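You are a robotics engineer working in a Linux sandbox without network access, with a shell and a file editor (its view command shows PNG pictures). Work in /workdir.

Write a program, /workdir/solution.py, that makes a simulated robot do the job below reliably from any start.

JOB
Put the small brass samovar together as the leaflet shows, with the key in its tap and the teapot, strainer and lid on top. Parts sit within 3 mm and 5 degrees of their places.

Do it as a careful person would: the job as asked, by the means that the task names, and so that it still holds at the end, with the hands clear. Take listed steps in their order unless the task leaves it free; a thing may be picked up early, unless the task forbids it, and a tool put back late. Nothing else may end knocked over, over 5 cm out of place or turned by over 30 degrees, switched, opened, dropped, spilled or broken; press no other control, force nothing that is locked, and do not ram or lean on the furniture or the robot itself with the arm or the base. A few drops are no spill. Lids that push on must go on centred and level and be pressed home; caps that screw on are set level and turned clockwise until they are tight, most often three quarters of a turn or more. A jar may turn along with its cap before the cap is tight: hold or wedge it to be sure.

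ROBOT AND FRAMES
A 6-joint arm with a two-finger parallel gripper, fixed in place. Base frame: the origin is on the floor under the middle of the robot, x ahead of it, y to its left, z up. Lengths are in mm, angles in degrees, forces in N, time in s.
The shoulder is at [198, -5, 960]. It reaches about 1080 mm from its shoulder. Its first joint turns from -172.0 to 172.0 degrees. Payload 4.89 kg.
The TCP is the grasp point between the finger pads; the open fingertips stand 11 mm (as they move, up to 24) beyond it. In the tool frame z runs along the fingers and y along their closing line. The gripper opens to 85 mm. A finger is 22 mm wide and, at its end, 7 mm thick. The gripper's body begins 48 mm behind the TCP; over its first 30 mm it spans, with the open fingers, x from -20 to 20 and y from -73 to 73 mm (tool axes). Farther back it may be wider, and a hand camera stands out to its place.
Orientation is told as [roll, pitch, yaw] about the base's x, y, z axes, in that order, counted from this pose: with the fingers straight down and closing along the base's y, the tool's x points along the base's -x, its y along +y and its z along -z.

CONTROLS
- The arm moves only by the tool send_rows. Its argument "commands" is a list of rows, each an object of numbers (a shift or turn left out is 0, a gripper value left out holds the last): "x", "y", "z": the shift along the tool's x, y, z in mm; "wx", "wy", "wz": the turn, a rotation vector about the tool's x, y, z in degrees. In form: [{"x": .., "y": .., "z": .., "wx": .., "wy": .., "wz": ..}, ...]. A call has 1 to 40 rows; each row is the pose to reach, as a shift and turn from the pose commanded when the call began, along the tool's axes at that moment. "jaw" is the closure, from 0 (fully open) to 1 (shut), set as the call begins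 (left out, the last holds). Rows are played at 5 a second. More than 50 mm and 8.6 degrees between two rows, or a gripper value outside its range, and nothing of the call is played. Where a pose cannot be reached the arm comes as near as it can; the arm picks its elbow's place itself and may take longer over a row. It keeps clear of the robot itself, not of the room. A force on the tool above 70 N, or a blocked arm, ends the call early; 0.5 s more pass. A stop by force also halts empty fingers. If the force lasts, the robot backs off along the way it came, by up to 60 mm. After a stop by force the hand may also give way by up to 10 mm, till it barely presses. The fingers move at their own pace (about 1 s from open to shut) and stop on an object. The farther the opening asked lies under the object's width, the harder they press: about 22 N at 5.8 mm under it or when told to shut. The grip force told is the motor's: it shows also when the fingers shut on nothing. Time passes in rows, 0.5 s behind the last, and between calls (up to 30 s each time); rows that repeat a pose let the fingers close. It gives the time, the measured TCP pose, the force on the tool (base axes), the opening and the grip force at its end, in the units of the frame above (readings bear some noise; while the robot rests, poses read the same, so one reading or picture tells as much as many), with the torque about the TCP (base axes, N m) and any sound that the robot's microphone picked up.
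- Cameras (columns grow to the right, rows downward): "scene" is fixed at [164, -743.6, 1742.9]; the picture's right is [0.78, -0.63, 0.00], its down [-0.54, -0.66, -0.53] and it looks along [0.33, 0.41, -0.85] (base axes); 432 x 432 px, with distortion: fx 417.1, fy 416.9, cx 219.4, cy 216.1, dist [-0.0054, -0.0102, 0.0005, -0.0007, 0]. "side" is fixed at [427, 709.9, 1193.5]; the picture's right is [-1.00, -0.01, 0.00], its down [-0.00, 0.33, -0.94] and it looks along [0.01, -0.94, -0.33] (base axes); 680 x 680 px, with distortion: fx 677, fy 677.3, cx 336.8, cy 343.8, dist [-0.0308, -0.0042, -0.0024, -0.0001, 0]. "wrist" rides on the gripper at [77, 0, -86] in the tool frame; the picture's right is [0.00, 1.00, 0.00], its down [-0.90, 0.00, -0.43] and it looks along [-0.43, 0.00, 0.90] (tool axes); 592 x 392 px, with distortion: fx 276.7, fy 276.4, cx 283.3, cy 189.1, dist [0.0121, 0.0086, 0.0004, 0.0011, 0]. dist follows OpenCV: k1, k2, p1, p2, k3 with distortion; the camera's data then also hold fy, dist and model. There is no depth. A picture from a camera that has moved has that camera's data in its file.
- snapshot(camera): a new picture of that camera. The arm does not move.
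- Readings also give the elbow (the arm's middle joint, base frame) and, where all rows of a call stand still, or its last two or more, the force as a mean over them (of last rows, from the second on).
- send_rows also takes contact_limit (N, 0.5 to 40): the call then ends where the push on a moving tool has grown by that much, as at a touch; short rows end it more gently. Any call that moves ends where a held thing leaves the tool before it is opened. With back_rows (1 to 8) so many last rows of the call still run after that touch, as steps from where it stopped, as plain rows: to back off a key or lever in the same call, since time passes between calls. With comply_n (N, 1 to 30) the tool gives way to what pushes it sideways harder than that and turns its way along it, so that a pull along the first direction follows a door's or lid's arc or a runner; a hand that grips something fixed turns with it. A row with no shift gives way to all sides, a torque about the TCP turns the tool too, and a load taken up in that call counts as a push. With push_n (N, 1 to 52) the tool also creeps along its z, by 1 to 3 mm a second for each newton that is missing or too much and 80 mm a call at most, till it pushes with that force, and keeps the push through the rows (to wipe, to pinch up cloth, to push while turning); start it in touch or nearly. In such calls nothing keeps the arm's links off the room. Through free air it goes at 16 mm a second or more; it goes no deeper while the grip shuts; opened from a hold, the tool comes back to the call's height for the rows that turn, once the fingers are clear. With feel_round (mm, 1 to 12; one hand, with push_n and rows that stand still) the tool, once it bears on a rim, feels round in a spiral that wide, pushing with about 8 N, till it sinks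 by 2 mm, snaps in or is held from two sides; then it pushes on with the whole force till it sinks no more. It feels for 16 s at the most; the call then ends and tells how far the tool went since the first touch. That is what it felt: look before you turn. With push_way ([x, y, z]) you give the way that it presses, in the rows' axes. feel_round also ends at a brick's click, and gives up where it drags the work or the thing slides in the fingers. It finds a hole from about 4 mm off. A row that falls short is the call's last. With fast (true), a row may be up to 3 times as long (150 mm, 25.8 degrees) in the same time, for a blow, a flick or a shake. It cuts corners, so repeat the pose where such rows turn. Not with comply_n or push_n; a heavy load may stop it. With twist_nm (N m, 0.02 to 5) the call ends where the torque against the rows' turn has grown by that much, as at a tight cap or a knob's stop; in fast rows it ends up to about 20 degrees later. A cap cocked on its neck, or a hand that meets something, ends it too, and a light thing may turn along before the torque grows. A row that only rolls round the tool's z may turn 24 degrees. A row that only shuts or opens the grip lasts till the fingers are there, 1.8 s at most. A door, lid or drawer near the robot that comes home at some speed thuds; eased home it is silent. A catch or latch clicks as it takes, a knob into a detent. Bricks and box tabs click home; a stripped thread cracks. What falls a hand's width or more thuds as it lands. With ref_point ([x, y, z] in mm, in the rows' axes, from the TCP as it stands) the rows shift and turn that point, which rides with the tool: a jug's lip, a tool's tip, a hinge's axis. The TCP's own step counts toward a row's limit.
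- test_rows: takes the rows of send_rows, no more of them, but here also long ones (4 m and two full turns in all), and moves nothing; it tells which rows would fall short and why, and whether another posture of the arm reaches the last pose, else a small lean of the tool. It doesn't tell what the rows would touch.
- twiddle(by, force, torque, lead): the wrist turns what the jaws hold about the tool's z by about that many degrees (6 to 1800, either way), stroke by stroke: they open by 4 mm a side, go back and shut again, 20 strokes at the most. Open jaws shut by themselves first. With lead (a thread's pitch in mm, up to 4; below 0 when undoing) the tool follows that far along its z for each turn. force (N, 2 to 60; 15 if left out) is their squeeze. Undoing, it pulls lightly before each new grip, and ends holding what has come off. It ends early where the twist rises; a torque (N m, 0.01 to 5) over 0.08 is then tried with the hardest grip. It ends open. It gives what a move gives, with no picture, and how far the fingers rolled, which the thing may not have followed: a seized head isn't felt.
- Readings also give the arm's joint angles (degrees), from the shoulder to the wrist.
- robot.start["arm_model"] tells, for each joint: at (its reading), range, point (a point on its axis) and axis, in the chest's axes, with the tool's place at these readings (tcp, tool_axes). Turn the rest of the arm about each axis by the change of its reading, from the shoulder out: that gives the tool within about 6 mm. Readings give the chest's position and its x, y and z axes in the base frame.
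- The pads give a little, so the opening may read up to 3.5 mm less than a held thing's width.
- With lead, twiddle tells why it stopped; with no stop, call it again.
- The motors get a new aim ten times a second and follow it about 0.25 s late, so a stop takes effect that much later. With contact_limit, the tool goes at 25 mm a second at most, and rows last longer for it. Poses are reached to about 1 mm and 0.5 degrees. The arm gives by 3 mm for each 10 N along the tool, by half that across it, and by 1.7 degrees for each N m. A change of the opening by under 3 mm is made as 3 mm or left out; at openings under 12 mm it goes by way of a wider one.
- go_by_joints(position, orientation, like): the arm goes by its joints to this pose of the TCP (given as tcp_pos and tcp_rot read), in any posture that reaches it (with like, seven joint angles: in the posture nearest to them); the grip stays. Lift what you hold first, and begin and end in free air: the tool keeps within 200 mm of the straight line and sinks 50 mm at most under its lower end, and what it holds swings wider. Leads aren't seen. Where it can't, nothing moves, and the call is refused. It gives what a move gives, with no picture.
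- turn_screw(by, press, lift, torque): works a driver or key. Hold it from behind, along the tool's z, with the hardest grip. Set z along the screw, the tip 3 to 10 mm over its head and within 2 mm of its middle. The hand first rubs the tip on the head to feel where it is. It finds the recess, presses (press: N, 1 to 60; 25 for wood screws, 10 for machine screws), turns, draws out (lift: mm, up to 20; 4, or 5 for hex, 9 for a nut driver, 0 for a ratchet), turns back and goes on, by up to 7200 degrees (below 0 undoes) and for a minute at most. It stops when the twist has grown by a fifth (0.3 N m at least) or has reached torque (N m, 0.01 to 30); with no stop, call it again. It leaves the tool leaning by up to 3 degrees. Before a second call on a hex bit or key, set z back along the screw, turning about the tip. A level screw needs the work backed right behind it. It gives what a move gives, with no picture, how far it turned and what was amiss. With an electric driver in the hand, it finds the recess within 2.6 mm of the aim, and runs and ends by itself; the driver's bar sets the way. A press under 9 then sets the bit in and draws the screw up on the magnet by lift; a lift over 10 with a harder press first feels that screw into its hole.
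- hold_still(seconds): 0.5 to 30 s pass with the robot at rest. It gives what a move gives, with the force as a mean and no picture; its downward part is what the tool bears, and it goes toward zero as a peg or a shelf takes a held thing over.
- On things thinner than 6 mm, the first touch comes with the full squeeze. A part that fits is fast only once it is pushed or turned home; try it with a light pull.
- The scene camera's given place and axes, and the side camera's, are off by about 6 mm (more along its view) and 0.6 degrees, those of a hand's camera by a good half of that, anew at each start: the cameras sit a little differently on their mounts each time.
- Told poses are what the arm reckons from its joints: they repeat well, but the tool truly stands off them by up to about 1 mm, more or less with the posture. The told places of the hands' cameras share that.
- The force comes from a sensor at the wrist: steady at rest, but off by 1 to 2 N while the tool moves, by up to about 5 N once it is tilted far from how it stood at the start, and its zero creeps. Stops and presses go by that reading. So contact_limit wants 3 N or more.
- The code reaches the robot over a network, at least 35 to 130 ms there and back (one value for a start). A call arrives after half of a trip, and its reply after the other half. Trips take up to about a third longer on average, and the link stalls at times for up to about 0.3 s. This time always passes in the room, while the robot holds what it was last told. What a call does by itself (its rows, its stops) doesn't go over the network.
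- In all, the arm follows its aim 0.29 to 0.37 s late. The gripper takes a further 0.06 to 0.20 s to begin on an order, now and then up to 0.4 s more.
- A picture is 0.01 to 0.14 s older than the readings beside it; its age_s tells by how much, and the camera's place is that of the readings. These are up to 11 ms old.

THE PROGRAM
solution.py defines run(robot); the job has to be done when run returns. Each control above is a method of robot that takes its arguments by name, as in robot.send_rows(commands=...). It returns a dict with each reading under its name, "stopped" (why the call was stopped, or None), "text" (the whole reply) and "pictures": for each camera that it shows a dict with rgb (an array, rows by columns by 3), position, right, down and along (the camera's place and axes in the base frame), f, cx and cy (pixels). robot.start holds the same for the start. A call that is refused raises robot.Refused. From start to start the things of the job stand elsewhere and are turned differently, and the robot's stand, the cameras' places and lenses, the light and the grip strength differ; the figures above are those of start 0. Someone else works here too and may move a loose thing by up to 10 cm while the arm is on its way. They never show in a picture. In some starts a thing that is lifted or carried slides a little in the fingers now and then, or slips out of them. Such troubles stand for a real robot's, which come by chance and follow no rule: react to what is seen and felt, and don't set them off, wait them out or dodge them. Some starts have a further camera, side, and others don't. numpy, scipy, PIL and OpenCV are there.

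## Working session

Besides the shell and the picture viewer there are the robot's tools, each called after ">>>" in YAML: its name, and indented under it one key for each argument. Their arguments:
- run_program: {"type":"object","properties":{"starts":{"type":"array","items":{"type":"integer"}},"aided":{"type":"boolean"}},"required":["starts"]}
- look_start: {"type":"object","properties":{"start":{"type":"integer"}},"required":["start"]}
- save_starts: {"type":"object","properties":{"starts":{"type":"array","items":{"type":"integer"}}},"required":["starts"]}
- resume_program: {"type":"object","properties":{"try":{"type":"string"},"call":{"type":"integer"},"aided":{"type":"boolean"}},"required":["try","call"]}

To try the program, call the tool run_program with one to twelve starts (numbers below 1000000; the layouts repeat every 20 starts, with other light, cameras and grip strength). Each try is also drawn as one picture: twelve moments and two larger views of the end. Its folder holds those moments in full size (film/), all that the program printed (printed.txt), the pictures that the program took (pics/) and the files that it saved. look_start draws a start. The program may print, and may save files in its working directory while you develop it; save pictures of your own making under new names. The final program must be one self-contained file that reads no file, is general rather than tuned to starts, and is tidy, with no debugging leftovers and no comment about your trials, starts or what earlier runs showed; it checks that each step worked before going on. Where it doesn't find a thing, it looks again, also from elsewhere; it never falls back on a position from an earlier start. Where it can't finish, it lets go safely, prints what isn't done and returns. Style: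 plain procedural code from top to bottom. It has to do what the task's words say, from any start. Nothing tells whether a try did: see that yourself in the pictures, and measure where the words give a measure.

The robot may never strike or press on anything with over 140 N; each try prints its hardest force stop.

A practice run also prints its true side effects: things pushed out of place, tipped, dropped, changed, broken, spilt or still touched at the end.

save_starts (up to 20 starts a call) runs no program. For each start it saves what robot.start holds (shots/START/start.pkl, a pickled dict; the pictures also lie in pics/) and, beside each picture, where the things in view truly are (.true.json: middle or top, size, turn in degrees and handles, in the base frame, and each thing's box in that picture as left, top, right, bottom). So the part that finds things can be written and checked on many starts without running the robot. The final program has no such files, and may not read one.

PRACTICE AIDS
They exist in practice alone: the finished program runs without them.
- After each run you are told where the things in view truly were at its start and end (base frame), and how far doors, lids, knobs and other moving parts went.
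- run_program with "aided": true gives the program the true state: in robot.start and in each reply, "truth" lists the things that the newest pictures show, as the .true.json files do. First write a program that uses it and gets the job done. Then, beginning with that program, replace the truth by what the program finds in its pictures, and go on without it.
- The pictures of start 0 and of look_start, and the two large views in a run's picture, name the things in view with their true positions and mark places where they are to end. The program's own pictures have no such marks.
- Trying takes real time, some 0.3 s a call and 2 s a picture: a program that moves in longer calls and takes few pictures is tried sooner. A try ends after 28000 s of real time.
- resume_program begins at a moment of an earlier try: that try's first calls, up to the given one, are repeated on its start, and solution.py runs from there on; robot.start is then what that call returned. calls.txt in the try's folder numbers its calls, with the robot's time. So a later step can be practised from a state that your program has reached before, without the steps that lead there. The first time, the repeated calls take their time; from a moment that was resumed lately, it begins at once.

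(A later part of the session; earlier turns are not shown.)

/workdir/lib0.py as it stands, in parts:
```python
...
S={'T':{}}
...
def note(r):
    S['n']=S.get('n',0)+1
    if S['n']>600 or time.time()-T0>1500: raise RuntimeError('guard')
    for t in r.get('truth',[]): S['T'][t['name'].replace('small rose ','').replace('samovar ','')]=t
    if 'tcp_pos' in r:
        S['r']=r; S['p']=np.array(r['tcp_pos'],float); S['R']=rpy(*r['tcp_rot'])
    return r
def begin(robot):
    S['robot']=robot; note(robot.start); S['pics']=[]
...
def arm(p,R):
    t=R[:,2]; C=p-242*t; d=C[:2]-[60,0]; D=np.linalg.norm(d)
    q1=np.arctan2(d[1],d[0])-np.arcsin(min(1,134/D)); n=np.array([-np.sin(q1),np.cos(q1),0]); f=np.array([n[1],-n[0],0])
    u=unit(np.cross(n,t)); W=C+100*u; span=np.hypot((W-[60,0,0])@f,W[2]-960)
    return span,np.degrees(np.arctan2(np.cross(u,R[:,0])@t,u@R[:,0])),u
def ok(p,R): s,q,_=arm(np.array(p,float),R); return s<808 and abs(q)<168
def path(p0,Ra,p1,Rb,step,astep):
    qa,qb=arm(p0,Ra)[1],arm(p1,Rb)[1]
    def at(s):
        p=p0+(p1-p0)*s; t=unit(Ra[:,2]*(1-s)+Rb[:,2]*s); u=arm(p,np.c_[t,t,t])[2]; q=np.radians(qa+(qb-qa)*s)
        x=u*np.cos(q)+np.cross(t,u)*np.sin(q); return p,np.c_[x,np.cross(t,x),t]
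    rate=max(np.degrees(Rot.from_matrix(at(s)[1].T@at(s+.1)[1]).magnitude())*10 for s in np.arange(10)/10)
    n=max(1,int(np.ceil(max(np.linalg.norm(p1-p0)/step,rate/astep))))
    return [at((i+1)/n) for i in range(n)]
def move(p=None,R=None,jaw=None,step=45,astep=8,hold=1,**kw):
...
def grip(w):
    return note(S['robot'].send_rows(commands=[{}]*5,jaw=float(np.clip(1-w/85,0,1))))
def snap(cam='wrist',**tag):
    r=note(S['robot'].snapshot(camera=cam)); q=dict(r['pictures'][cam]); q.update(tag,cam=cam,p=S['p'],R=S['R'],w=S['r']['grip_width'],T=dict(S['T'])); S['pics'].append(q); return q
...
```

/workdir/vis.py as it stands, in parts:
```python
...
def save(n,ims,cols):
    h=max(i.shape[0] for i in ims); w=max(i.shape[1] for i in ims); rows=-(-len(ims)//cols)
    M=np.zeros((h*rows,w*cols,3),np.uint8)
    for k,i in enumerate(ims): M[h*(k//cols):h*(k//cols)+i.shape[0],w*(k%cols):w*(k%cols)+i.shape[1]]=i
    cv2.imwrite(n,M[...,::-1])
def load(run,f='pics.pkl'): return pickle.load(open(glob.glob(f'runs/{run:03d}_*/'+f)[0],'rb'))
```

```bash
cd /workdir; cut -c1-150 runs/007*/printed.txt | grep -v -E '^ (open|near|hover|lifted)' | sed -n 7,62p | sed -E "s/ M \[[^]]*\]//; s/'(name|size)': [^:]*, '/'/g"
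```

```text
  truth {'centre': [520.0, -252.0, 793.0], 'yaw': -75.0, 'tilt': 0, 'foot_top_z': [776.0, 810.0]}
boiler at 59.8 [555.2, 17.5, 886.5] [0.1, -0.2, -85.3] F [-0.2, -0.5, -0.7] w 56.4 0.0 
 grip 61.9 [555.0, 17.4, 886.6] [0.2, 0.1, -85.4] F [-1.6, -0.6, 0.3] w 36.0 22.8 
STOP stopped in row 23: the force on the tool changed by as much as was ask
 down 80.9 [519.8, -252.5, 939.9] [0.0, 0.1, 85.4] F [-0.6, -0.2, -2.5] w 36.0 22.8 
  bottom z [ 519.5 -252.5  802.3]
 still 82.0 [519.8, -252.5, 939.9] [0.0, 0.1, 85.4] F [-0.6, -0.4, -2.4] w 36.0 23.2 
  truth {'centre': [495.0, -252.0, 872.0], 'yaw': -90.0, 'tilt': 0, 'foot_top_z': [802.0, 942
tap key at 111.8 [372.2, -117.1, 786.1] [-0.3, -0.1, 47.9] F [-0.4, 0.4, -0.3] w 50.4 0.1 
 grip 114.3 [372.1, -117.1, 786.2] [-0.3, -0.1, 47.9] F [-0.9, 0.3, 0.2] w 30.0 22.6 
 down 129.6 [440.4, -251.8, 873.9] [-0.2, 0.4, 0.2] F [-1.1, 0.1, 0.0] w 30.0 22.4 
  bottom z [ 440.1 -251.8  827.7]
 still 130.7 [440.4, -251.8, 874.0] [-0.2, 0.4, 0.2] F [-1.1, 0.3, 0.1] w 30.0 23.2 
  truth {'centre': [440.0, -252.0, 852.0], 'yaw': -90.0, 'tilt': 0, 'foot_top_z': [827.0, 877.0]}
boiler lid at 145.2 [553.0, -531.3, 791.9] [0.1, -0.1, -72.8] F [-0.4, 0.0, 0.9] w 68.8 0.0 
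 grip 147.4 [553.0, -531.3, 792.1] [0.1, -0.1, -73.1] F [-1.4, -0.3, 1.3] w 48.0 22.9 
STOP stopped in row 25: the force on the tool changed by as much as was ask
 down 163.4 [518.1, -252.4, 943.0] [0.2, -0.1, -89.9] F [0.3, 1.2, 0.7] w 48.0 22.6 
  bottom z [ 518.3 -252.2  899.9]
 still 164.5 [518.1, -252.4, 943.0] [0.2, -0.1, -89.9] F [0.4, 1.2, 0.6] w 48.0 22.8 
  truth {'centre': [518.0, -252.0, 919.0], 'yaw': 90.0, 'tilt': 0, 'foot_top_z': [900.0, 938.0]}
teapot crown at 190.0 [403.2, 66.2, 790.7] [0.1, 0.0, 0.1] F [-0.2, -0.3, 0.3] w 79.2 0.2 
 grip 192.3 [403.1, 66.2, 790.9] [0.0, 0.0, 0.1] F [-0.3, 0.6, -0.5] w 58.4 22.5 
STOP stopped in row 24: the force on the tool changed by as much as was ask
 down 208.4 [517.7, -252.0, 969.2] [-0.3, -0.1, 0.1] F [0.8, -0.6, -0.6] w 58.4 22.6 
  bottom z [ 517.7 -252.4  927.3]
 still 209.5 [516.7, -251.5, 969.1] [0.1, -0.3, 0.1] F [0.5, -0.6, -0.1] w 58.4 22.9 
  truth {'centre': [519.0, -252.0, 945.0], 'yaw': -174.0, 'tilt': 0, 'foot_top_z': [927.0, 963.0]}
teapot at 238.2 [415.8, -686.6, 826.5] [-0.1, 0.2, 88.0] F [-0.3, 0.8, 0.7] w 68.4 0.0 
 grip 240.2 [416.2, -686.3, 826.5] [0.1, -0.2, 88.0] F [-0.7, 0.5, 0.3] w 47.2 22.4 
STOP stopped in row 26: the force on the tool changed by as much as was ask
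 down 257.2 [519.4, -251.9, 1031.5] [0.1, -0.1, 89.7] F [-0.6, 0.3, 0.2] w 47.2 23.0 
  bottom z [ 518.9 -252.5  954. ]
 still 258.3 [519.5, -251.9, 1031.5] [0.1, -0.1, 89.7] F [-0.4, 0.6, 0.1] w 47.2 22.2 
  truth {'centre': [519.0, -248.0, 986.0], 'yaw': -91.0, 'tilt': 0, 'foot_top_z': [954.0, 10
UNREACHABLE [ 499. -728. 1100.] (np.float64(831.9309654289913), np.float64(-67.96736807036415))
tea strainer at 288.0 [498.5, -728.1, 797.4] [0.1, 0.1, 0.0] F [-0.8, 0.1, 0.2] w 68.8 0.1 
 grip 290.2 [498.5, -728.1, 796.9] [0.1, 0.1, 0.0] F [-0.8, -0.1, 0.1] w 48.8 23.2 
UNREACHABLE [ 498.5        -728.1        1093.33976445] (np.float64(829.1393496735989), np.float64(-68.01235161959457))
STOP stopped in row 12: the held thing left the tool; the commanded pose is
SHORT [ 518.43019037 -252.09939078 1077.9       ] [ 518.8 -254.7 1069.8]
 down 307.5 [519.2, -252.0, 1026.4] [0.2, 0.0, 0.2] F [-0.5, 0.2, -0.4] w 7.5 22.8 
  bottom z [ 519.7 -251.7  978.5]
 still 308.6 [519.2, -251.9, 1026.4] [0.2, 0.0, 0.2] F [-0.7, 0.3, -0.7] w 7.5 22.5 
  truth {'centre': [424.0, -475.0, 758.0], 'yaw': -46.0, 'tilt': 0, 'foot_top_z': [740.0, 776.0]}
teapot lid at 336.4 [544.2, -644.4, 793.0] [0.2, -15.1, -45.1] F [-0.6, 0.2, 0.7] w 34.5 0.1 
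 grip 338.4 [544.2, -644.3, 793.0] [0.2, -15.1, -45.0] F [-0.5, 0.5, 0.8] w 14.0 22.5 
 down 355.8 [417.3, -474.9, 1053.1] [-0.1, -15.1, 0.0] F [-0.5, 0.4, 0.2] w 14.0 22.8 
  bottom z [ 424.1 -474.9 1009.1]
 still 356.8 [417.3, -474.9, 1053.2] [-0.1, -15.1, 0.0] F [-0.2, 0.1, -0.1] w 14.0 22.4 
  truth {'centre': [429.0, -488.0, 785.0], 'yaw': -135.0, 'tilt': 0, 'foot_top_z': [769.0
```

View /workdir/runs/007_start17/film.png

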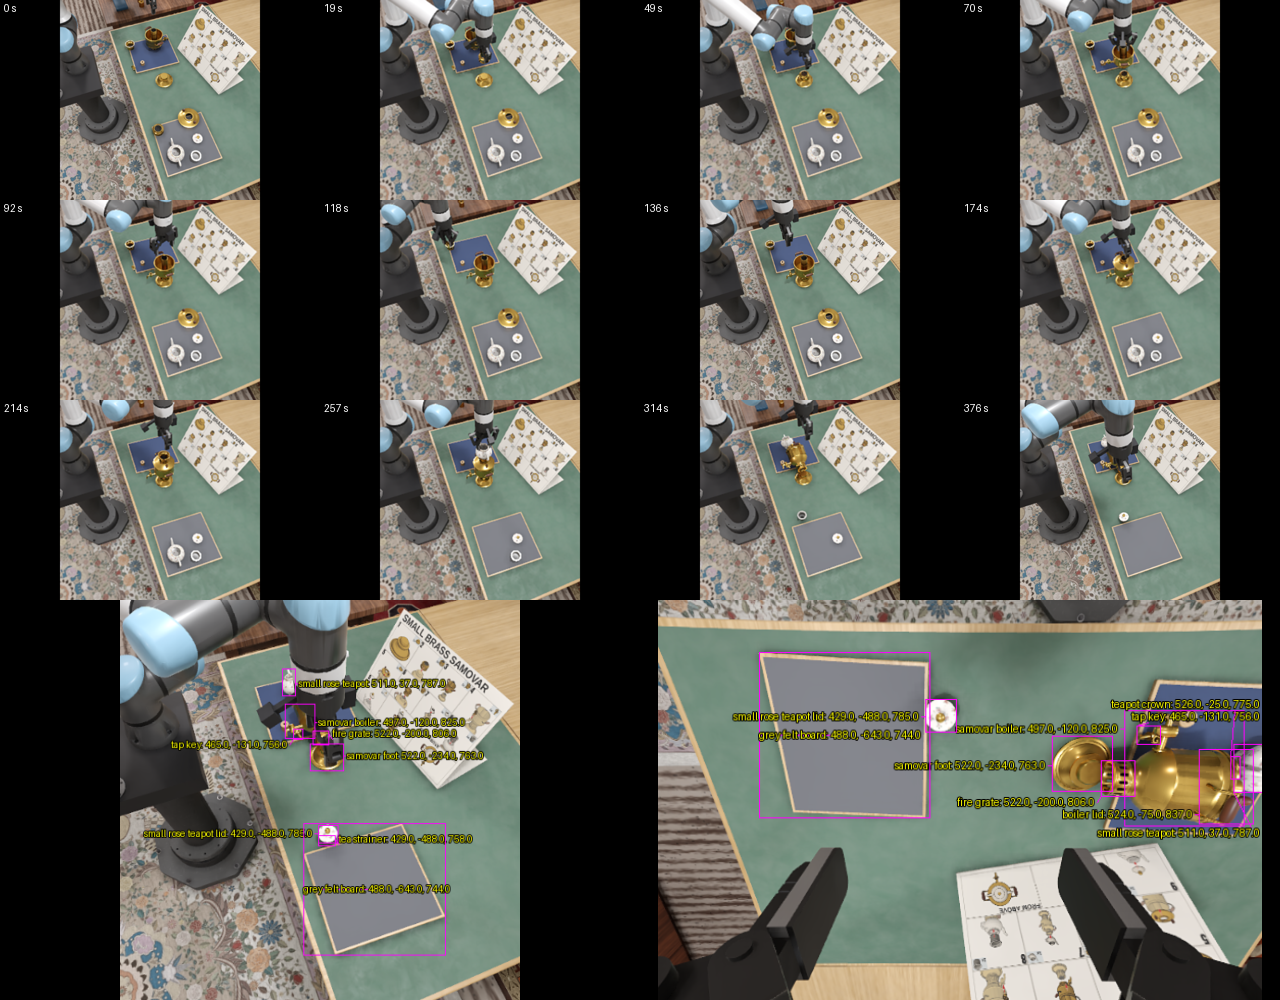

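```bash
cd /workdir
python3 -c "
from vis import *
o=load(7)
ims=[q['rgb'][:,50:530] for q in o if q.get('k')=='hover']+[q['rgb'][:,50:530] for q in o if q.get('k')=='held' and q['name'] in('tea strainer','tap key','teapot lid','boiler')]
save('v/a.png',ims,4)
"
```

```text
(no output)
```

View /workdir/v/a.png

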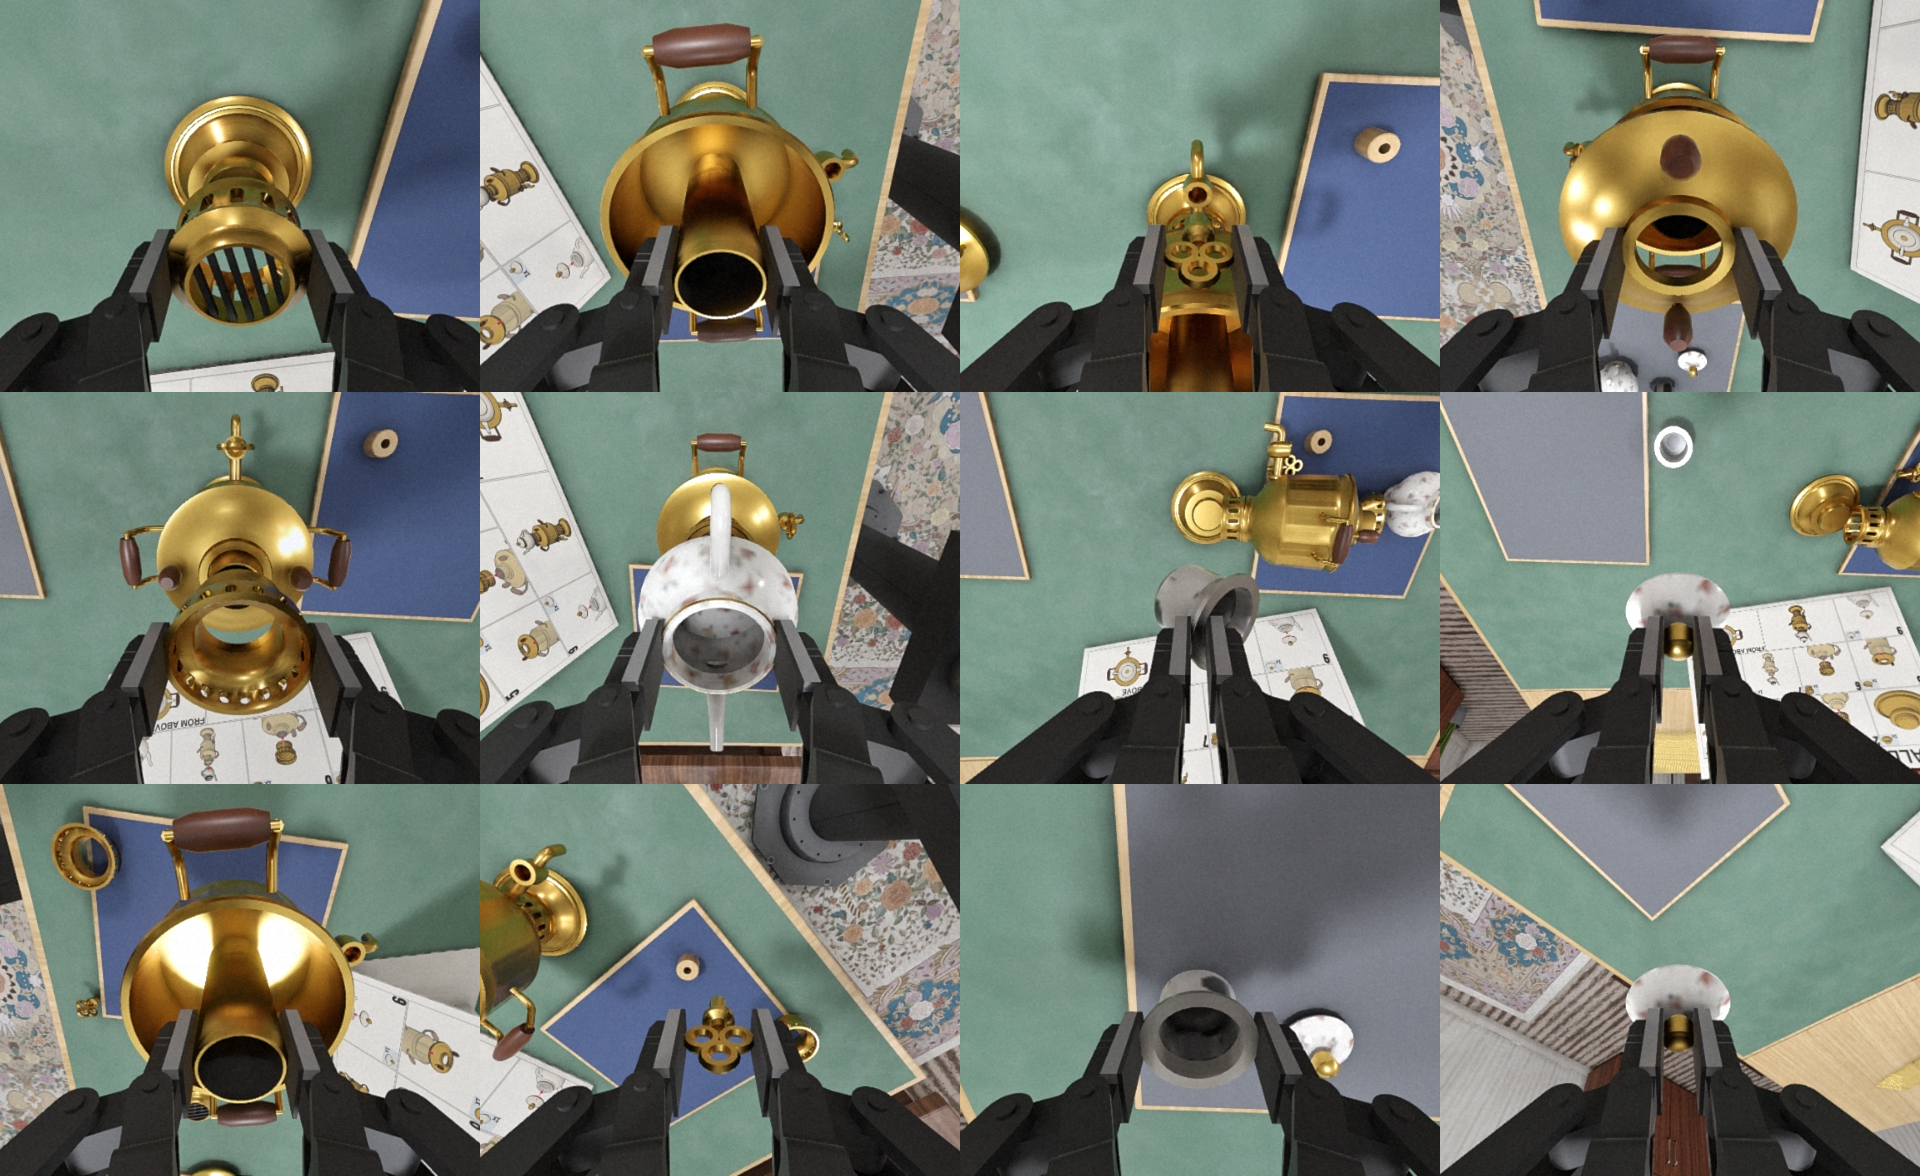

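```bash
cd /workdir; mkdir -p src; cat > src/a_shapes.py <<'EOF'
"""Assembles the small brass samovar as its leaflet shows.

Every part is modelled as a few turned (lathe) pieces. The hand camera finds the
parts by matching the models' outlines to its pictures, on the table, in the hand
and on the growing samovar. Lengths are in mm and poses are 4 x 4 matrices.
"""
import cv2
import numpy as np
from scipy.spatial import cKDTree
from scipy.spatial.transform import Rotation

UP = np.array([0.0, 0.0, 1.0])


# ---------------------------------------------------------------- geometry

def unit(v):
    v = np.asarray(v, float)
    return v / np.maximum(np.linalg.norm(v, axis=-1, keepdims=True), 1e-9)


def frame(rot=np.eye(3), pos=(0, 0, 0)):
    pose = np.eye(4)
    pose[:3, :3], pose[:3, 3] = rot, pos
    return pose


def shift(*xyz):
    return frame(pos=np.ravel(xyz))


def turn(axis, degrees):
    return frame(Rotation.from_rotvec(unit(axis) * degrees, degrees=True).as_matrix())


def inverse(pose):
    return frame(pose[:3, :3].T, -pose[:3, :3].T @ pose[:3, 3])


def apply(pose, points):
    return np.asarray(points, float) @ pose[:3, :3].T + pose[:3, 3]


def angle(a, b):
    return np.degrees(np.arccos(np.clip(unit(a) @ unit(b), -1, 1)))


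def wrap(degrees, period=360):
    return (degrees + period / 2) % period - period / 2


def heading(v):
    return np.degrees(np.arctan2(v[1], v[0]))


def swing(a, b):
    """The shortest rotation that takes direction a to direction b."""
    axis = np.cross(a, b)
    return turn(axis if np.linalg.norm(axis) > 1e-9 else np.cross(a, [1, 0.1, 0]), angle(a, b))


# ---------------------------------------------------------------- shapes

def lathe(colour, profile, origin=(0, 0, 0), axis=UP):
    """A turned piece. The profile runs anticlockwise; (r, z, 1) marks a crease that shows."""
    return [(colour, profile, shift(origin) @ swing(UP, axis))]


def pipe(colour, *joints):
    """A bent rod through joints (x, y, z, radius)."""
    pieces = []
    for a, b in zip(np.array(joints[:-1], float), np.array(joints[1:], float)):
        length = np.linalg.norm(b[:3] - a[:3])
        pieces += lathe(colour, [(0, 0), (a[3], 0, -1), (b[3], length, -1), (0, length)], a[:3], b[:3] - a[:3])
    return pieces


PIECES = {
    "foot": lathe("brass", [
        (0, 0), (52, 0), (52, 4.5, 1), (47, 7), (46, 8.5), (44, 8), (36, 14), (29, 20), (24.5, 27), (25, 32),
        (30.5, 32), (30.5, 36, 1), (21.5, 36), (21.5, 43), (19, 46, 1), (0, 46)]),
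    "grate": lathe("brass", [
        (23, 0), (28, 0), (28, 3), (26.5, 6), (26.5, 21), (28, 24), (28, 26), (21.5, 26), (21.5, 31), (19, 34),
        (17, 34, 1), (17, 24), (23, 24)]),
    "boiler": lathe("brass", [
        (23, 0), (28.5, 0), (28.5, 5), (27, 8), (40, 17), (49, 28), (55, 39), (54, 43), (54, 91), (55, 94),
        (55, 102), (56, 104), (52, 104, 1), (52, 40), (18, 40), (18, 140), (16, 140, 1), (16, 10), (23, 10)])
    + lathe("brass", [(0, 17), (5, 18), (8.5, 25), (8.5, 39), (9, 42, 1), (5, 42, 1), (5, 25), (0, 25)], (0, -80, 0))
    + pipe("brass", (0, -50, 31, 5), (0, -73, 31, 5))
    + pipe("brass", (0, -87, 31, 4), (0, -95, 31, 4), (0, -99.5, 26, 4), (0, -101, 11, 4))
    + [piece for s in (-1, 1) for piece in
       lathe("wood", [(0, -19), (5, -19), (7, -10), (7, 10), (5, 19), (0, 19)], (79 * s, 0, 97), (0, 1, 0))
       + pipe("brass", (49 * s, 22, 77, 2.5), (68 * s, 22, 80, 2.5), (79 * s, 22, 97, 2.5))
       + pipe("brass", (49 * s, -22, 77, 2.5), (68 * s, -22, 80, 2.5), (79 * s, -22, 97, 2.5))],
    "key": lathe("brass", [
        (0, 0), (3.3, 0), (4, 3), (4, 17), (7.5, 17), (7.5, 20), (3.5, 22.5), (3, 27), (0, 27)])
    + [piece for centre in ((-7.5, 0, 32.5), (7.5, 0, 32.5), (0, 0, 42.5)) for piece in
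       lathe("brass", [(4, -2), (7.5, -2), (7.5, 2), (4, 2)], centre, (0, 1, 0))],
    "boiler lid": lathe("brass", [
        (48, 0), (50, 0), (51, 6), (56, 6), (56, 8), (42, 15), (24, 22), (24, 27, 1), (19.5, 27, 1), (19.5, 20),
        (48, 6)])
    + [piece for s in (-1, 1) for piece in
       lathe("wood", [(0, 20), (5, 20), (7, 26), (7, 33), (4.5, 38), (0, 38)], (42 * s, 0, 0))],
    "crown": lathe("brass", [
        (19.5, 0), (24, 0), (24, 3), (22, 6), (22, 17), (28, 25), (28.5, 34), (29.5, 36, 1), (26.3, 36, 1), (26, 27),
        (19, 23), (19, 4)]),
    "teapot": lathe("china", [
        (0, 0), (24.5, 0), (24.5, 9), (33, 15), (38, 24), (39.5, 33), (38, 42), (32, 51), (24, 56), (24, 64, 1),
        (20.5, 64, 1), (20.5, 54), (35, 35), (22, 12), (0, 12)])
    + pipe("china", (-37, 0, 27, 7), (-50, 0, 33, 6), (-57, 0, 48, 4.5), (-67, 0, 61, 3.5))
    + pipe("china", (30, 0, 51, 3.7), (47, 0, 56, 3.7), (56, 0, 52, 3.7), (59, 0, 43, 3.7), (54, 0, 33, 3.7),
           (38, 0, 25, 3.7)),
    "strainer": lathe("steel", [
        (0, 0), (17, 0), (19.5, 3), (19.5, 34), (24.5, 34), (24.5, 36, 1), (18, 36, 1), (18, 3), (0, 2)]),
    "teapot lid": lathe("china", [
        (0, 0), (15, 0), (16, 7), (25, 7), (25, 9), (17, 14), (6, 17), (0, 17)])
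    + lathe("brass", [(0, 17), (4, 17), (7, 21), (7, 29), (4, 32), (0, 32)]),
    "holder": lathe("pine", [(0, 0), (13, 0), (13, 22, 1), (4.7, 22, 1), (4.7, 4), (0, 4)]),
}


def build_shape(pieces):
    """Samples a part's circles, its flanks and its skin, and fills a 1 mm grid with its body."""
    circles, flanks, skin, colours = [], [], [], []
    for colour, profile, place in pieces:
        corner = np.array([v[:2] for v in profile], float)
        side = np.roll(corner, -1, 0) - corner
        normal = unit(side[:, ::-1] * [1, -1])
        rot = place[:3, :3]

        def around(r, spacing):
            phi = np.linspace(0, 2 * np.pi, max(6, int(2 * np.pi * r / spacing)), endpoint=False)
            return np.c_[np.cos(phi), np.sin(phi), 0 * phi] @ rot.T

        for k, (r, z) in enumerate(corner):
            mark = profile[k][2] if len(profile[k]) > 2 else 0
            if r > 0 and mark >= 0:
                out = around(r, np.clip(r / 12, 1.2, 4))
                circles.append(np.c_[apply(place, z * UP) + r * out, np.cross(rot[:, 2], out),
                                     normal[k - 1, 0] * out + normal[k - 1, 1] * rot[:, 2],
                                     normal[k, 0] * out + normal[k, 1] * rot[:, 2], np.full(len(out), mark)])
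            count = max(1, round(np.linalg.norm(side[k]) / 3))
            for r, z in corner[k] + np.outer((np.arange(count) + 0.5) / count, side[k]):
                if r > 0:
                    flanks.append(np.r_[apply(place, z * UP), rot[:, 2], r, normal[k]])
                    out = around(r, 3.5)
                    skin.append(np.c_[apply(place, z * UP) + r * out, normal[k, 0] * out + normal[k, 1] * rot[:, 2]])
                    colours += [colour] * len(out)
    circles, skin = np.vstack(circles), np.vstack(skin)
    cloud = np.vstack([circles[:, :3], skin[:, :3]])
    low = np.floor(cloud.min(0)) - 3
    body = np.zeros((np.ceil(cloud.max(0)) + 4 - low).astype(int), bool)
    for _, profile, place in pieces:
        corner = np.array([v[:2] for v in profile], float)
        z0, (radius, z1) = corner[:, 1].min() - 1, corner.max(0) + 1
        section = np.zeros((int(4 * (z1 - z0)) + 1, int(4 * radius) + 1), np.uint8)
        cv2.fillPoly(section, [np.int32(np.round(4 * (corner - [0, z0])))], 1)
        box = apply(place, [(x, y, z) for x in (-radius, radius) for y in (-radius, radius) for z in (z0, z1)]) - low
        span = [slice(max(0, int(a)), min(n, int(b) + 1)) for a, b, n in zip(box.min(0), box.max(0), body.shape)]
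        local = apply(inverse(place), np.moveaxis(np.mgrid[tuple(span)], 0, -1) + low)
        row = np.clip(np.round(4 * (local[..., 2] - z0)), 0, section.shape[0] - 1).astype(int)
        col = np.clip(np.round(4 * np.hypot(local[..., 0], local[..., 1])), 0, section.shape[1] - 1).astype(int)
        body[tuple(span)] |= section[row, col] > 0
    sparse = cloud[np.unique(np.floor(cloud / 4), axis=0, return_index=True)[1]]
    return dict(circles=circles, flanks=np.array(flanks), skin=skin, colours=np.array(colours), cloud=sparse,
                body=body, low=low, height=cloud[:, 2].max(), radius=np.hypot(*cloud[:, :2].T).max())


SHAPES = {name: build_shape(pieces) for name, pieces in PIECES.items()}


def outline(shape, eye):
    """Points, tangents and outward directions of the edges that face an eye (part's frame)."""
    c = shape["circles"]
    sight = unit(eye - c[:, :3])
    before, after = (sight * c[:, 6:9]).sum(1), (sight * c[:, 9:12]).sum(1)
    c = c[(before * after < 0) | ((c[:, 12] > 0) & (before > 0))]
    points, tangents, outward = [c[:, :3]], [c[:, 3:6]], [unit(c[:, 6:9] + c[:, 9:12])]
    f = shape["flanks"][np.abs(shape["flanks"][:, 7]) > 0.1]
    centre, axis, r, n_r, n_z = f[:, :3], f[:, 3:6], f[:, 6:7], f[:, 7:8], f[:, 8:9]
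    along = ((eye - centre) * axis).sum(1, keepdims=True)
    across = eye - centre - along * axis
    cos = (r - n_z / n_r * along) / np.maximum(np.linalg.norm(across, axis=1, keepdims=True), 1e-6)
    keep = (np.abs(cos) < 0.95).ravel() & (n_r.ravel() > 0)
    for side in (-1, 1):
        out = cos * unit(across) + side * np.sqrt(np.maximum(0, 1 - cos ** 2)) * np.cross(axis, unit(across))
        points.append((centre + r * out)[keep])
        tangents.append((n_r * axis - n_z * out)[keep])
        outward.append((n_r * out + n_z * axis)[keep])
    return np.vstack(points), np.vstack(tangents), np.vstack(outward)


def hidden_by_part(shape, points, eye):
    """Which sight lines from points to an eye pass through a part (all in the part's frame)."""
    size = np.array(shape["body"].shape)
    start, way = points - shape["low"], unit(eye - points) + 1e-9
    ends = np.stack([-start / way, (size - 1 - start) / way])
    near, far = np.maximum(ends.min(0).max(1), 1.5), ends.max(0).min(1)
    hidden, crossing = np.zeros(len(points), bool), far > near
    if crossing.any():
        steps = np.minimum(near[crossing, None] + np.arange(0, (far - near).max(), 1.2), far[crossing, None])
        cell = (start[crossing, None] + steps[..., None] * way[crossing, None] + 0.5).astype(np.int32)
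        hidden[crossing] = shape["body"][cell[..., 0], cell[..., 1], cell[..., 2]].any(1)
    return hidden


# ---------------------------------------------------------------- the robot's own shape

def tip_reach(opening):
    """How far the fingertips stand beyond the TCP."""
    return np.sqrt(57.5 ** 2 - (opening / 2 - 5.7) ** 2) - 33


def hand_boxes(opening):
    """Fingers, links, palm and camera as boxes (low corner, high corner) in the tool frame."""
    h, tip = opening / 2, tip_reach(opening)
    finger = np.array([[(-11, h, tip - 38), (11, h + 7.5, tip)],
                       [(-7.5, h + 7, tip - 38), (7.5, h + 14.5, tip - 6)],
                       [(-14, h, tip - 46), (14, h + 22, tip - 35)],
                       [(-18, h, tip - 58), (18, h + 33, tip - 42)],
                       [(-20, min(h, 6), -95), (20, max(h + 33, 63), tip - 55)]])
    other = np.sort(finger * [1, -1, 1], axis=1)
    return np.concatenate([finger, other, [[(-38, -43, -150), (38, 43, -70)], [(30, -30, -150), (102, 30, -70)]]])


def hidden_by_hand(opening, points, eye):
    """Which sight lines from points to the hand's camera pass the fingers (tool frame)."""
    boxes = hand_boxes(opening)[:-1] + np.array([-1.0, 1.0])[:, None] * [0.8, 0.2, 0.8]
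    ends = (boxes[None] - points[:, None, None]) / (eye - points + 1e-9)[:, None, None]
    return (np.maximum(ends.min(2).max(2), 0) < np.minimum(ends.max(2).min(2), 1)).any(1)


def arm_posture(tool, shoulder):
    """Shoulder-to-wrist span, wrist roll and its zero direction, and the links as (from, to, radius)."""
    way = tool[:3, 2]
    knuckle = tool[:3, 3] - 242 * way
    flat = knuckle - shoulder
    pan = np.arctan2(flat[1], flat[0]) - np.arcsin(min(1, 134 / max(np.hypot(*flat[:2]), 1)))
    ahead, left = np.array([np.cos(pan), np.sin(pan), 0]), np.array([-np.sin(pan), np.cos(pan), 0])
    zero = unit(np.cross(left, way))
    wrist = knuckle + 100 * zero
    x, z = (wrist - shoulder) @ ahead, wrist[2] - shoulder[2]
    span = np.hypot(x, z)
    rise = np.arctan2(z, x) + np.arccos(np.clip((span ** 2 + 425 ** 2 - 392 ** 2) / (2 * 425 * span), -1, 1))
    elbow = shoulder + 425 * (np.cos(rise) * ahead + np.sin(rise) * UP)
    roll = np.degrees(np.arctan2(np.cross(zero, tool[:3, 0]) @ way, zero @ tool[:3, 0]))
    links = [(knuckle + 95 * way, knuckle - 25 * way, 48), (knuckle, wrist + 25 * zero, 48),
             (wrist, wrist - 150 * left, 48), (wrist - 127 * left, elbow + 7 * left, 48),
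             (elbow - 10 * left, elbow + 165 * left, 66), (elbow + 138 * left, shoulder + 138 * left, 62)]
    return span, roll, zero, links
EOF
cat > src/b_fit.py <<'EOF'


# ---------------------------------------------------------------- pictures and pose fitting

def camera_pose(picture):
    axes = Rotation.from_matrix(np.c_[picture["right"], picture["down"], picture["along"]])
    return frame(axes.as_matrix(), picture["position"])


def make_view(picture, told_mount, opening):
    """An undistorted hand-camera picture with the tool pose at which it was taken."""
    lens = np.array([[picture["f"], 0, picture["cx"]], [0, picture.get("fy", picture["f"]), picture["cy"]], [0, 0, 1]])
    image = np.asarray(picture["rgb"], np.float32)
    grid = cv2.initUndistortRectifyMap(lens, np.array(picture.get("dist", np.zeros(5)), float), None, lens,
                                       image.shape[1::-1], cv2.CV_32FC1)
    image = cv2.remap(image, *grid, cv2.INTER_CUBIC, borderMode=cv2.BORDER_REPLICATE)
    return dict(image=cv2.GaussianBlur(image, (0, 0), 0.6), focal=lens[[0, 1], [0, 1]], middle=lens[:2, 2],
                tool=camera_pose(picture) @ inverse(told_mount), opening=opening)


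def project(view, in_camera):
    return in_camera[..., :2] / np.maximum(in_camera[..., 2:], 1) * view["focal"] + view["middle"]


def in_picture(view, pixels, border):
    return ((pixels > border) & (pixels < np.array(view["image"].shape[1::-1]) - 1 - border)).all(-1)


def in_sight(view, mount, points, blockers):
    """Which points (base frame) the camera sees past the fingers and the given (name, pose) parts."""
    camera = view["tool"] @ mount
    seen = in_picture(view, project(view, apply(inverse(camera), points)), 6)
    seen &= ~hidden_by_hand(view["opening"], apply(inverse(view["tool"]), points), mount[:3, 3])
    for name, pose in blockers:
        if seen.any():
            back = inverse(pose)
            seen[seen] = ~hidden_by_part(SHAPES[name], apply(back, points[seen]), apply(back, camera[:3, 3]))
    return seen


def visible_edges(view, mount, name, pose, others):
    """The part's edge points and tangents (its own frame) that show in a view."""
    points, tangents, outward = outline(SHAPES[name], apply(inverse(pose) @ view["tool"], mount[:3, 3]))
    seen = in_sight(view, mount, apply(pose, points + 1.1 * outward), [(name, pose), *others])
    return points[seen], tangents[seen]


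def edge_pixels(view, to_camera, points, tangents):
    pixels = project(view, apply(to_camera, points))
    along = unit(project(view, apply(to_camera, points + 0.1 * tangents)) - pixels)
    return pixels, along[:, ::-1] * [1, -1]


def nearest_edges(view, pixels, normals, reach):
    """Offset along each normal to the likeliest colour step within reach, and the step's strength."""
    steps = np.arange(-reach - 1, reach + 1.1, 0.5)
    line = pixels[:, None] + steps[:, None] * normals[:, None]
    profile = 0
    for aside in (-1.2, 0, 1.2):
        where = np.float32(line + aside * (normals[:, ::-1] * [1, -1])[:, None])
        profile += cv2.remap(view["image"], where, None, cv2.INTER_LINEAR, borderMode=cv2.BORDER_REPLICATE) / 3
    slope = np.linalg.norm(profile[:, 2:] - profile[:, :-2], axis=2)
    left, mid, right = slope[:, :-2], slope[:, 1:-1], slope[:, 2:]
    merit = ((mid >= left) & (mid > right)) * mid / (mid + 12) * np.exp(-(steps[2:-2] / reach) ** 2)
    rows, best = np.arange(len(pixels)), merit.argmax(1)
    left, mid, right = left[rows, best], mid[rows, best], right[rows, best]
    offset = steps[2:-2][best] + np.clip(0.25 * (right - left) / np.maximum(2 * mid - left - right, 1e-3), -0.25, 0.25)
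    return offset, np.where(merit[rows, best] > 0, mid ** 2 / (mid ** 2 + 8 ** 2), 0)


def nudge(step):
    return frame(Rotation.from_rotvec(step[3:]).as_matrix(), step[:3])


def pose_error(pose, reference):
    """Shift and rotation vector (radians) from reference to pose, in the reference's frame."""
    change = inverse(reference) @ pose
    return np.r_[change[:3, 3], Rotation.from_matrix(change[:3, :3]).as_rotvec()]


def edge_equations(view, mount, pose, points, tangents, reach):
    """Edge offsets in pixels, their strengths, and their derivatives by the part's and the camera's pose."""
    to_camera = inverse(view["tool"] @ mount) @ pose
    pixels, normals = edge_pixels(view, to_camera, points, tangents)
    offset, strength = nearest_edges(view, pixels, normals, reach)
    p = apply(to_camera, points)
    pull = normals * view["focal"] / p[:, 2:]
    pull = np.c_[pull, -(pull * p[:, :2]).sum(1) / p[:, 2]]
    local = pull @ to_camera[:3, :3]
    return offset, strength, np.c_[local, np.cross(points, local), -pull, -np.cross(p, pull)]


def fit_pose(views, mount, name, pose, others=(), reaches=(5, 4, 3, 2.5, 2, 1.5, 1.5), slack=(20, 20),
             free_mount=False):
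    """Moves a part's model (and on request the camera's mount) until its edges lie on those in the views.

    slack tells how far the given pose is trusted, as (mm, degrees) or six values in the part's frame.
    Returns the pose, the share of edges that match in each view, and the mount.
    """
    slack = np.repeat(slack, 6 // len(slack)) * np.repeat([1, np.pi / 180], 3)
    trust = np.r_[slack, [5] * 3, [0.012] * 3] ** -2.0
    first_pose, first_mount, count = pose, mount, 12 if free_mount else 6
    for k, reach in enumerate(reaches):
        if k % 3 == 0:
            edges = [visible_edges(view, mount, name, pose, others) for view in views]
        normal, right = np.diag(trust), -trust * np.r_[pose_error(pose, first_pose), pose_error(mount, first_mount)]
        matches = np.full(len(views), np.nan)
        for i, (view, (points, tangents)) in enumerate(zip(views, edges)):
            if len(points) >= 12:
                offset, strength, slopes = edge_equations(view, mount, pose, points, tangents, reach)
                weight = strength / (1 + (offset / (0.35 * reach)) ** 2) ** 2
                normal = normal + slopes.T @ (slopes * weight[:, None])
                right = right + slopes.T @ (weight * offset)
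                matches[i] = np.mean(strength * np.exp(-(offset / 0.9) ** 2))
        step = np.linalg.solve(normal[:count, :count], right[:count])
        pose = pose @ nudge(step[:6])
        if free_mount:
            mount = mount @ nudge(step[6:])
    return pose, matches, mount
EOF
cat > dev.py <<'EOF'
import glob, pickle, time
for f in sorted(glob.glob('/workdir/src/[a-y]_*.py')): exec(compile(open(f).read(),f,'exec'))
from vis import save, load
TN={'samovar foot':'foot','fire grate':'grate','samovar boiler':'boiler','tap key':'key','boiler lid':'boiler lid','teapot crown':'crown','small rose teapot':'teapot','tea strainer':'strainer','small rose teapot lid':'teapot lid','foot':'foot','boiler':'boiler','teapot':'teapot','teapot lid':'teapot lid'}
def truth_pose(t):
    n=TN[t['name']]; off={'boiler':[0,24.5],'teapot':[4,0]}.get(n,[0,0])
    return shift(t['centre'])@turn(UP,t['yaw'])@shift(*off,-t['size'][2]/2)
def start_mount(st):
    m=st['arm_model']; tool=frame(np.array(m['tool_axes']).T,st['tcp_pos']); return inverse(tool)@camera_pose(st['pictures']['wrist'])
def draw(view,mount,items,centre=None,half=90,size=440,others=(),dots=True):
    cam=inverse(view['tool']@mount)
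    n,pose=items[0]
    c=project(view,apply(cam@pose,[0,0,SHAPES[n]['height']*.6])) if centre is None else np.array(centre,float)
    s=size/(2*half); M=np.array([[s,0,size/2-s*c[0]],[0,s,size/2-s*c[1]]])
    im=np.uint8(np.clip(cv2.warpAffine(view['image'],M,(size,size),flags=cv2.INTER_CUBIC),0,255))
    for n,pose in items if dots else []:
        P,T=visible_edges(view,mount,n,pose,others)
        for p in project(view,apply(cam@pose,P)): cv2.circle(im,tuple(np.int32(np.round((p@M[:,:2].T+M[:,2])*16))),14,(255,0,255),-1,cv2.LINE_AA,4)
    return im
EOF
cat > t2.py <<'EOF'
import time; t=time.time()
from dev import *
print(time.time()-t,{n:(len(s['circles']),len(s['cloud'])) for n,s in SHAPES.items()})
for s in (0,1,4,17):
    M=start_mount(pickle.load(open(f'shots/{s}/start.pkl','rb'))); print(M[:3,3].round(2),Rotation.from_matrix(M[:3,:3]).as_euler('xyz',degrees=True).round(2))
M=start_mount(pickle.load(open(f'shots/4/start.pkl','rb')))
o=load(4,'parts.pkl'); ims=[]; mount=M
for i in (5,0,1,2,4,6):
    r=o[i*5:i*5+5]; V=[make_view(q['pictures']['wrist'],M,85) for q in r]; n=TN[r[0]['name']]
    t=time.time(); pose,m,mt=fit_pose(V,mount,n,truth_pose(r[0]['T']),reaches=(8,6,5,4,4,3,3,2.5,2,2,1.5,1.5),free_mount=True)
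    e=pose_error(mt,M); print(n,round(time.time()-t,2),m.round(2),(pose[:3,3]-truth_pose(r[0]['T'])[:3,3]).round(1),round(angle(pose[:3,2],UP),1),e[:3].round(1),np.degrees(e[3:]).round(2))
    if i==5: mount=mt
    ims+=[draw(V[k],mt,[(n,pose)],half={'boiler':140,'boiler lid':90,'teapot':110,'key':45}.get(n,60)) for k in (1,2)]
save('v/a.png',ims,4)
EOF
python3 t2.py
```

```text
1.1997950077056885 {'foot': (1062, 1614), 'grate': (975, 706), 'boiler': (1962, 5785), 'key': (522, 141), 'boiler lid': (1099, 1637), 'crown': (900, 744), 'teapot': (975, 2049), 'strainer': (525, 524), 'teapot lid': (518, 374), 'holder': (184, 228)}
[ 77.01  -0.81 -86.19] [-2.548e+01 -9.000e-02  9.005e+01]
[ 76.5    0.39 -86.09] [-2.547e+01 -2.000e-02  9.001e+01]
[ 77.51  -0.59 -85.89] [-2.547e+01 -4.000e-02  9.007e+01]
[ 76.88   0.61 -86.22] [-2.551e+01  2.000e-02  8.999e+01]
boiler lid 0.14 [0.47 0.5  0.4  0.53 0.5 ] [-0.1 -0.8  0. ] 0.5 [-0.1  2.9 -0.6] [ 0.98 -0.02 -0.09]
boiler 0.32 [0.59 0.56 0.58 0.54 0.57] [ 1.7 -0.1 -0.4] 0.2 [-0.1  0.7 -4.8] [ 0.3  -0.03  0.12]
crown 0.1 [0.62 0.57 0.62 0.58 0.61] [-0.7 -0.1 -0.6] 0.5 [-0.6 -0.6  2.1] [ 0.12  0.14 -0.4 ]
key 0.08 [0.59 0.4  0.63 0.53 0.46] [-0.6 -0.4  0.1] 0.7 [-0.   1.5 -5.9] [ 0.65 -0.09 -0.03]
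grate 0.13 [0.48 0.58 0.62 0.58 0.64] [ 0.  -0.8 -0. ] 0.0 [-0.4  1.9  1.3] [ 0.89  0.   -0.05]
teapot 0.14 [0.53 0.63 0.58 0.71 0.71] [ 0.1  1.8 -0.6] 0.2 [-0.6  0.2  2.2] [ 0.21  0.11 -0.29]
```

View /workdir/v/a.png

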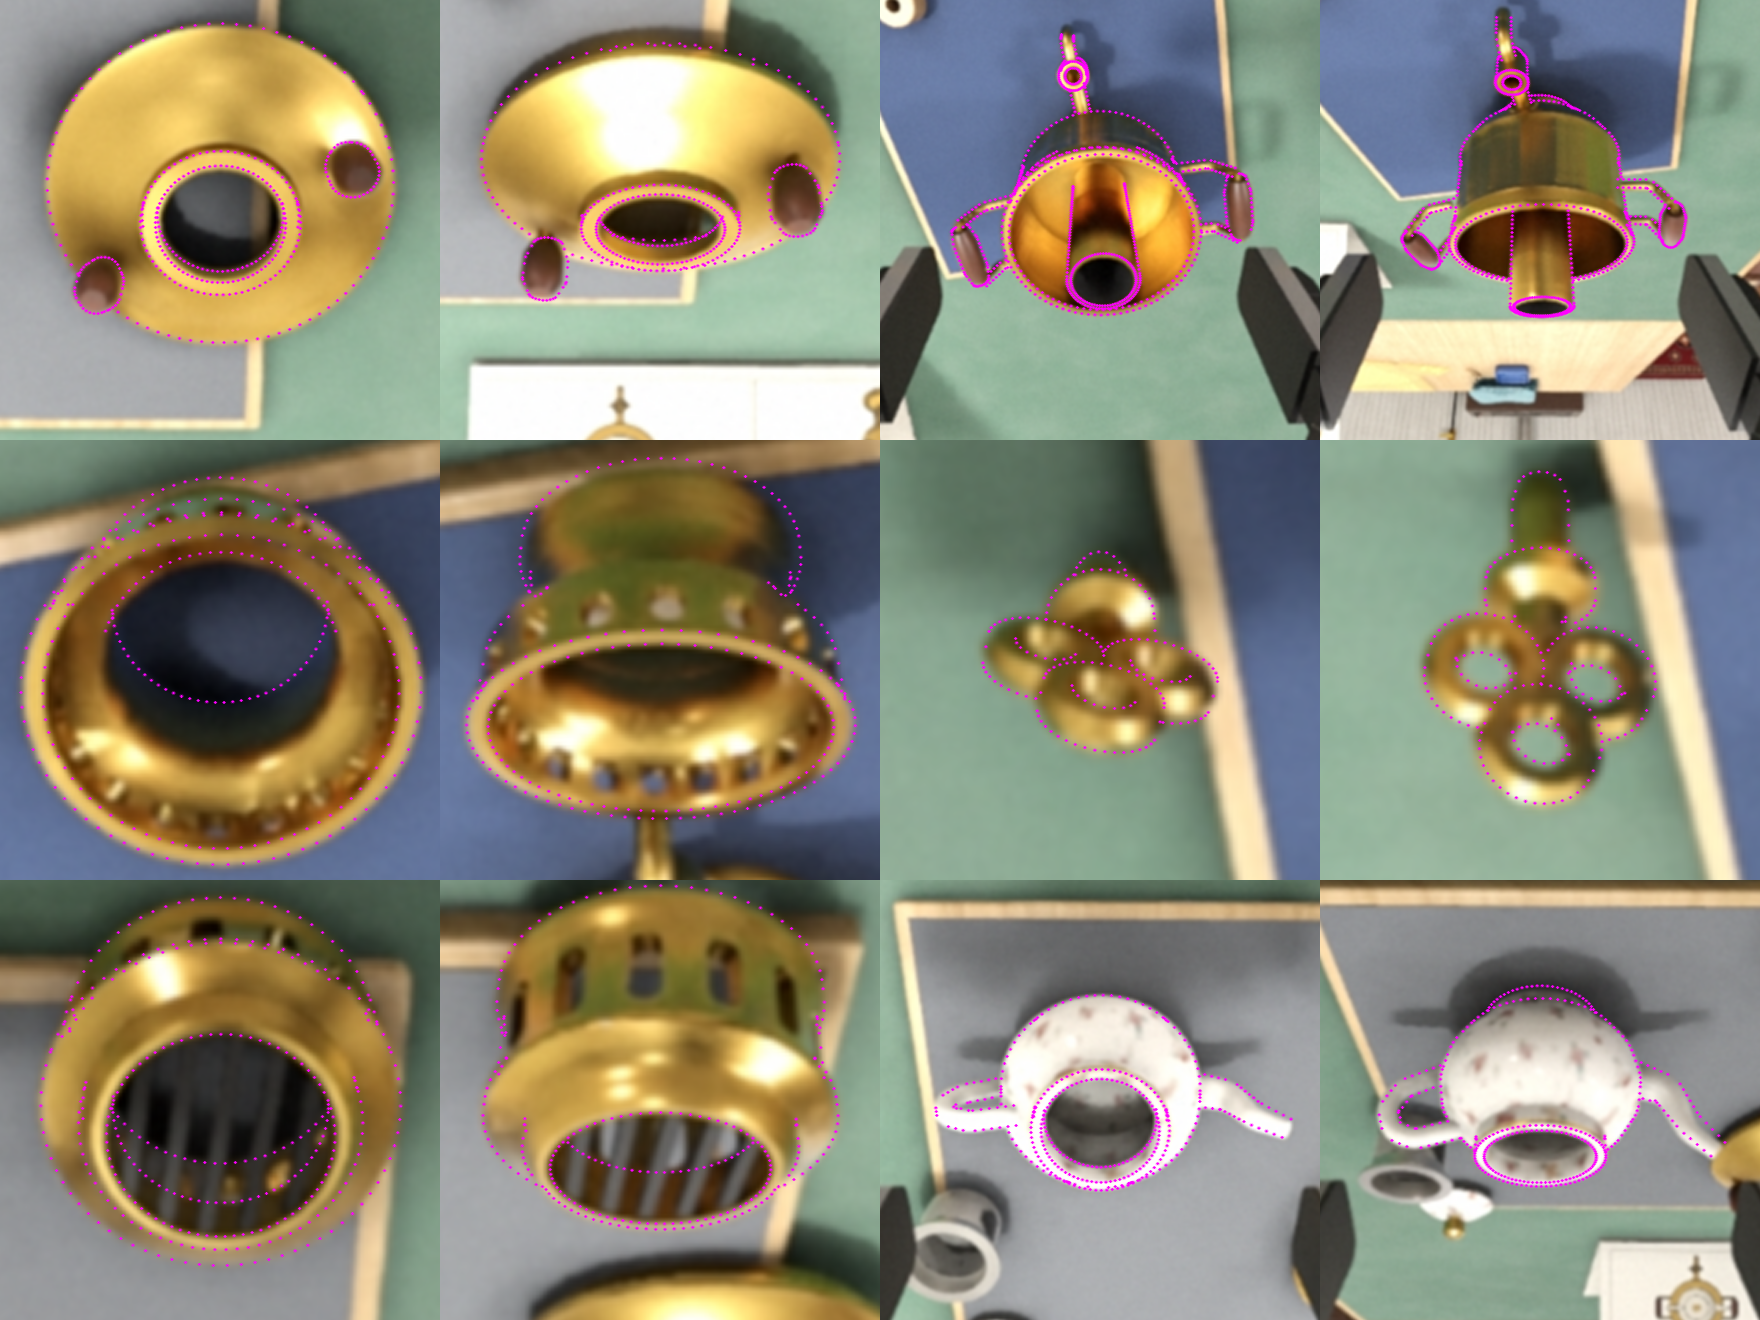

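```bash
cd /workdir
cat > explore5.py <<'EOF'
def run(robot):
    begin(robot)
    move([500,-200,1000]); note(robot.hold_still(seconds=2)); base=S['p'].copy(); R=S['R'].copy(); cp=np.zeros(3)
    def rep(t):
        print(t.ljust(14),(S['p']-base-cp).round(1),S['r']['tcp_rot'],S['r']['wrist_force'])
    def go(d,n,hold=0,**kw):
        nonlocal cp
        e=R.T@np.array(d,float)
        note(robot.send_rows(commands=[dict(x=e[0]*min(1,(i+1)/n),y=e[1]*min(1,(i+1)/n),z=e[2]*min(1,(i+1)/n)) for i in range(n+hold)],**kw)); cp=cp+d; rep(str(d))
    def cam():
        q=snap(); print('   mount',(S['R'].T@(q['position']-S['p'])).round(2),(S['R'].T@q['along']).round(4),(S['R'].T@q['right']).round(4))
    cam()
    for d,n in (([0,200,0],5),([0,-200,0],5),([0,0,-40],2),([0,0,-20],8),([0,0,-10],10),([0.7,0,0],1),([0,.7,0],1),([-.7,-.7,0],1),([0,0,-10],10),([0,0,80],2),([150,0,0],4)):
        go(d,n); go([0,0,0],1); note(robot.hold_still(seconds=2)); rep('  still')
        if n in (5,4,8): cam()
    go([0,0,-20],10,contact_limit=3); note(robot.hold_still(seconds=1)); rep('  still')
    for w in (60,30,10,14,20,85): r=grip(w); print(w,r['grip_width'],r['time'])
    print(robot.test_rows(commands=[dict(x=-600)]))
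EOF
cat lib0.py explore5.py > solution.py
```

```text
(no output)
```

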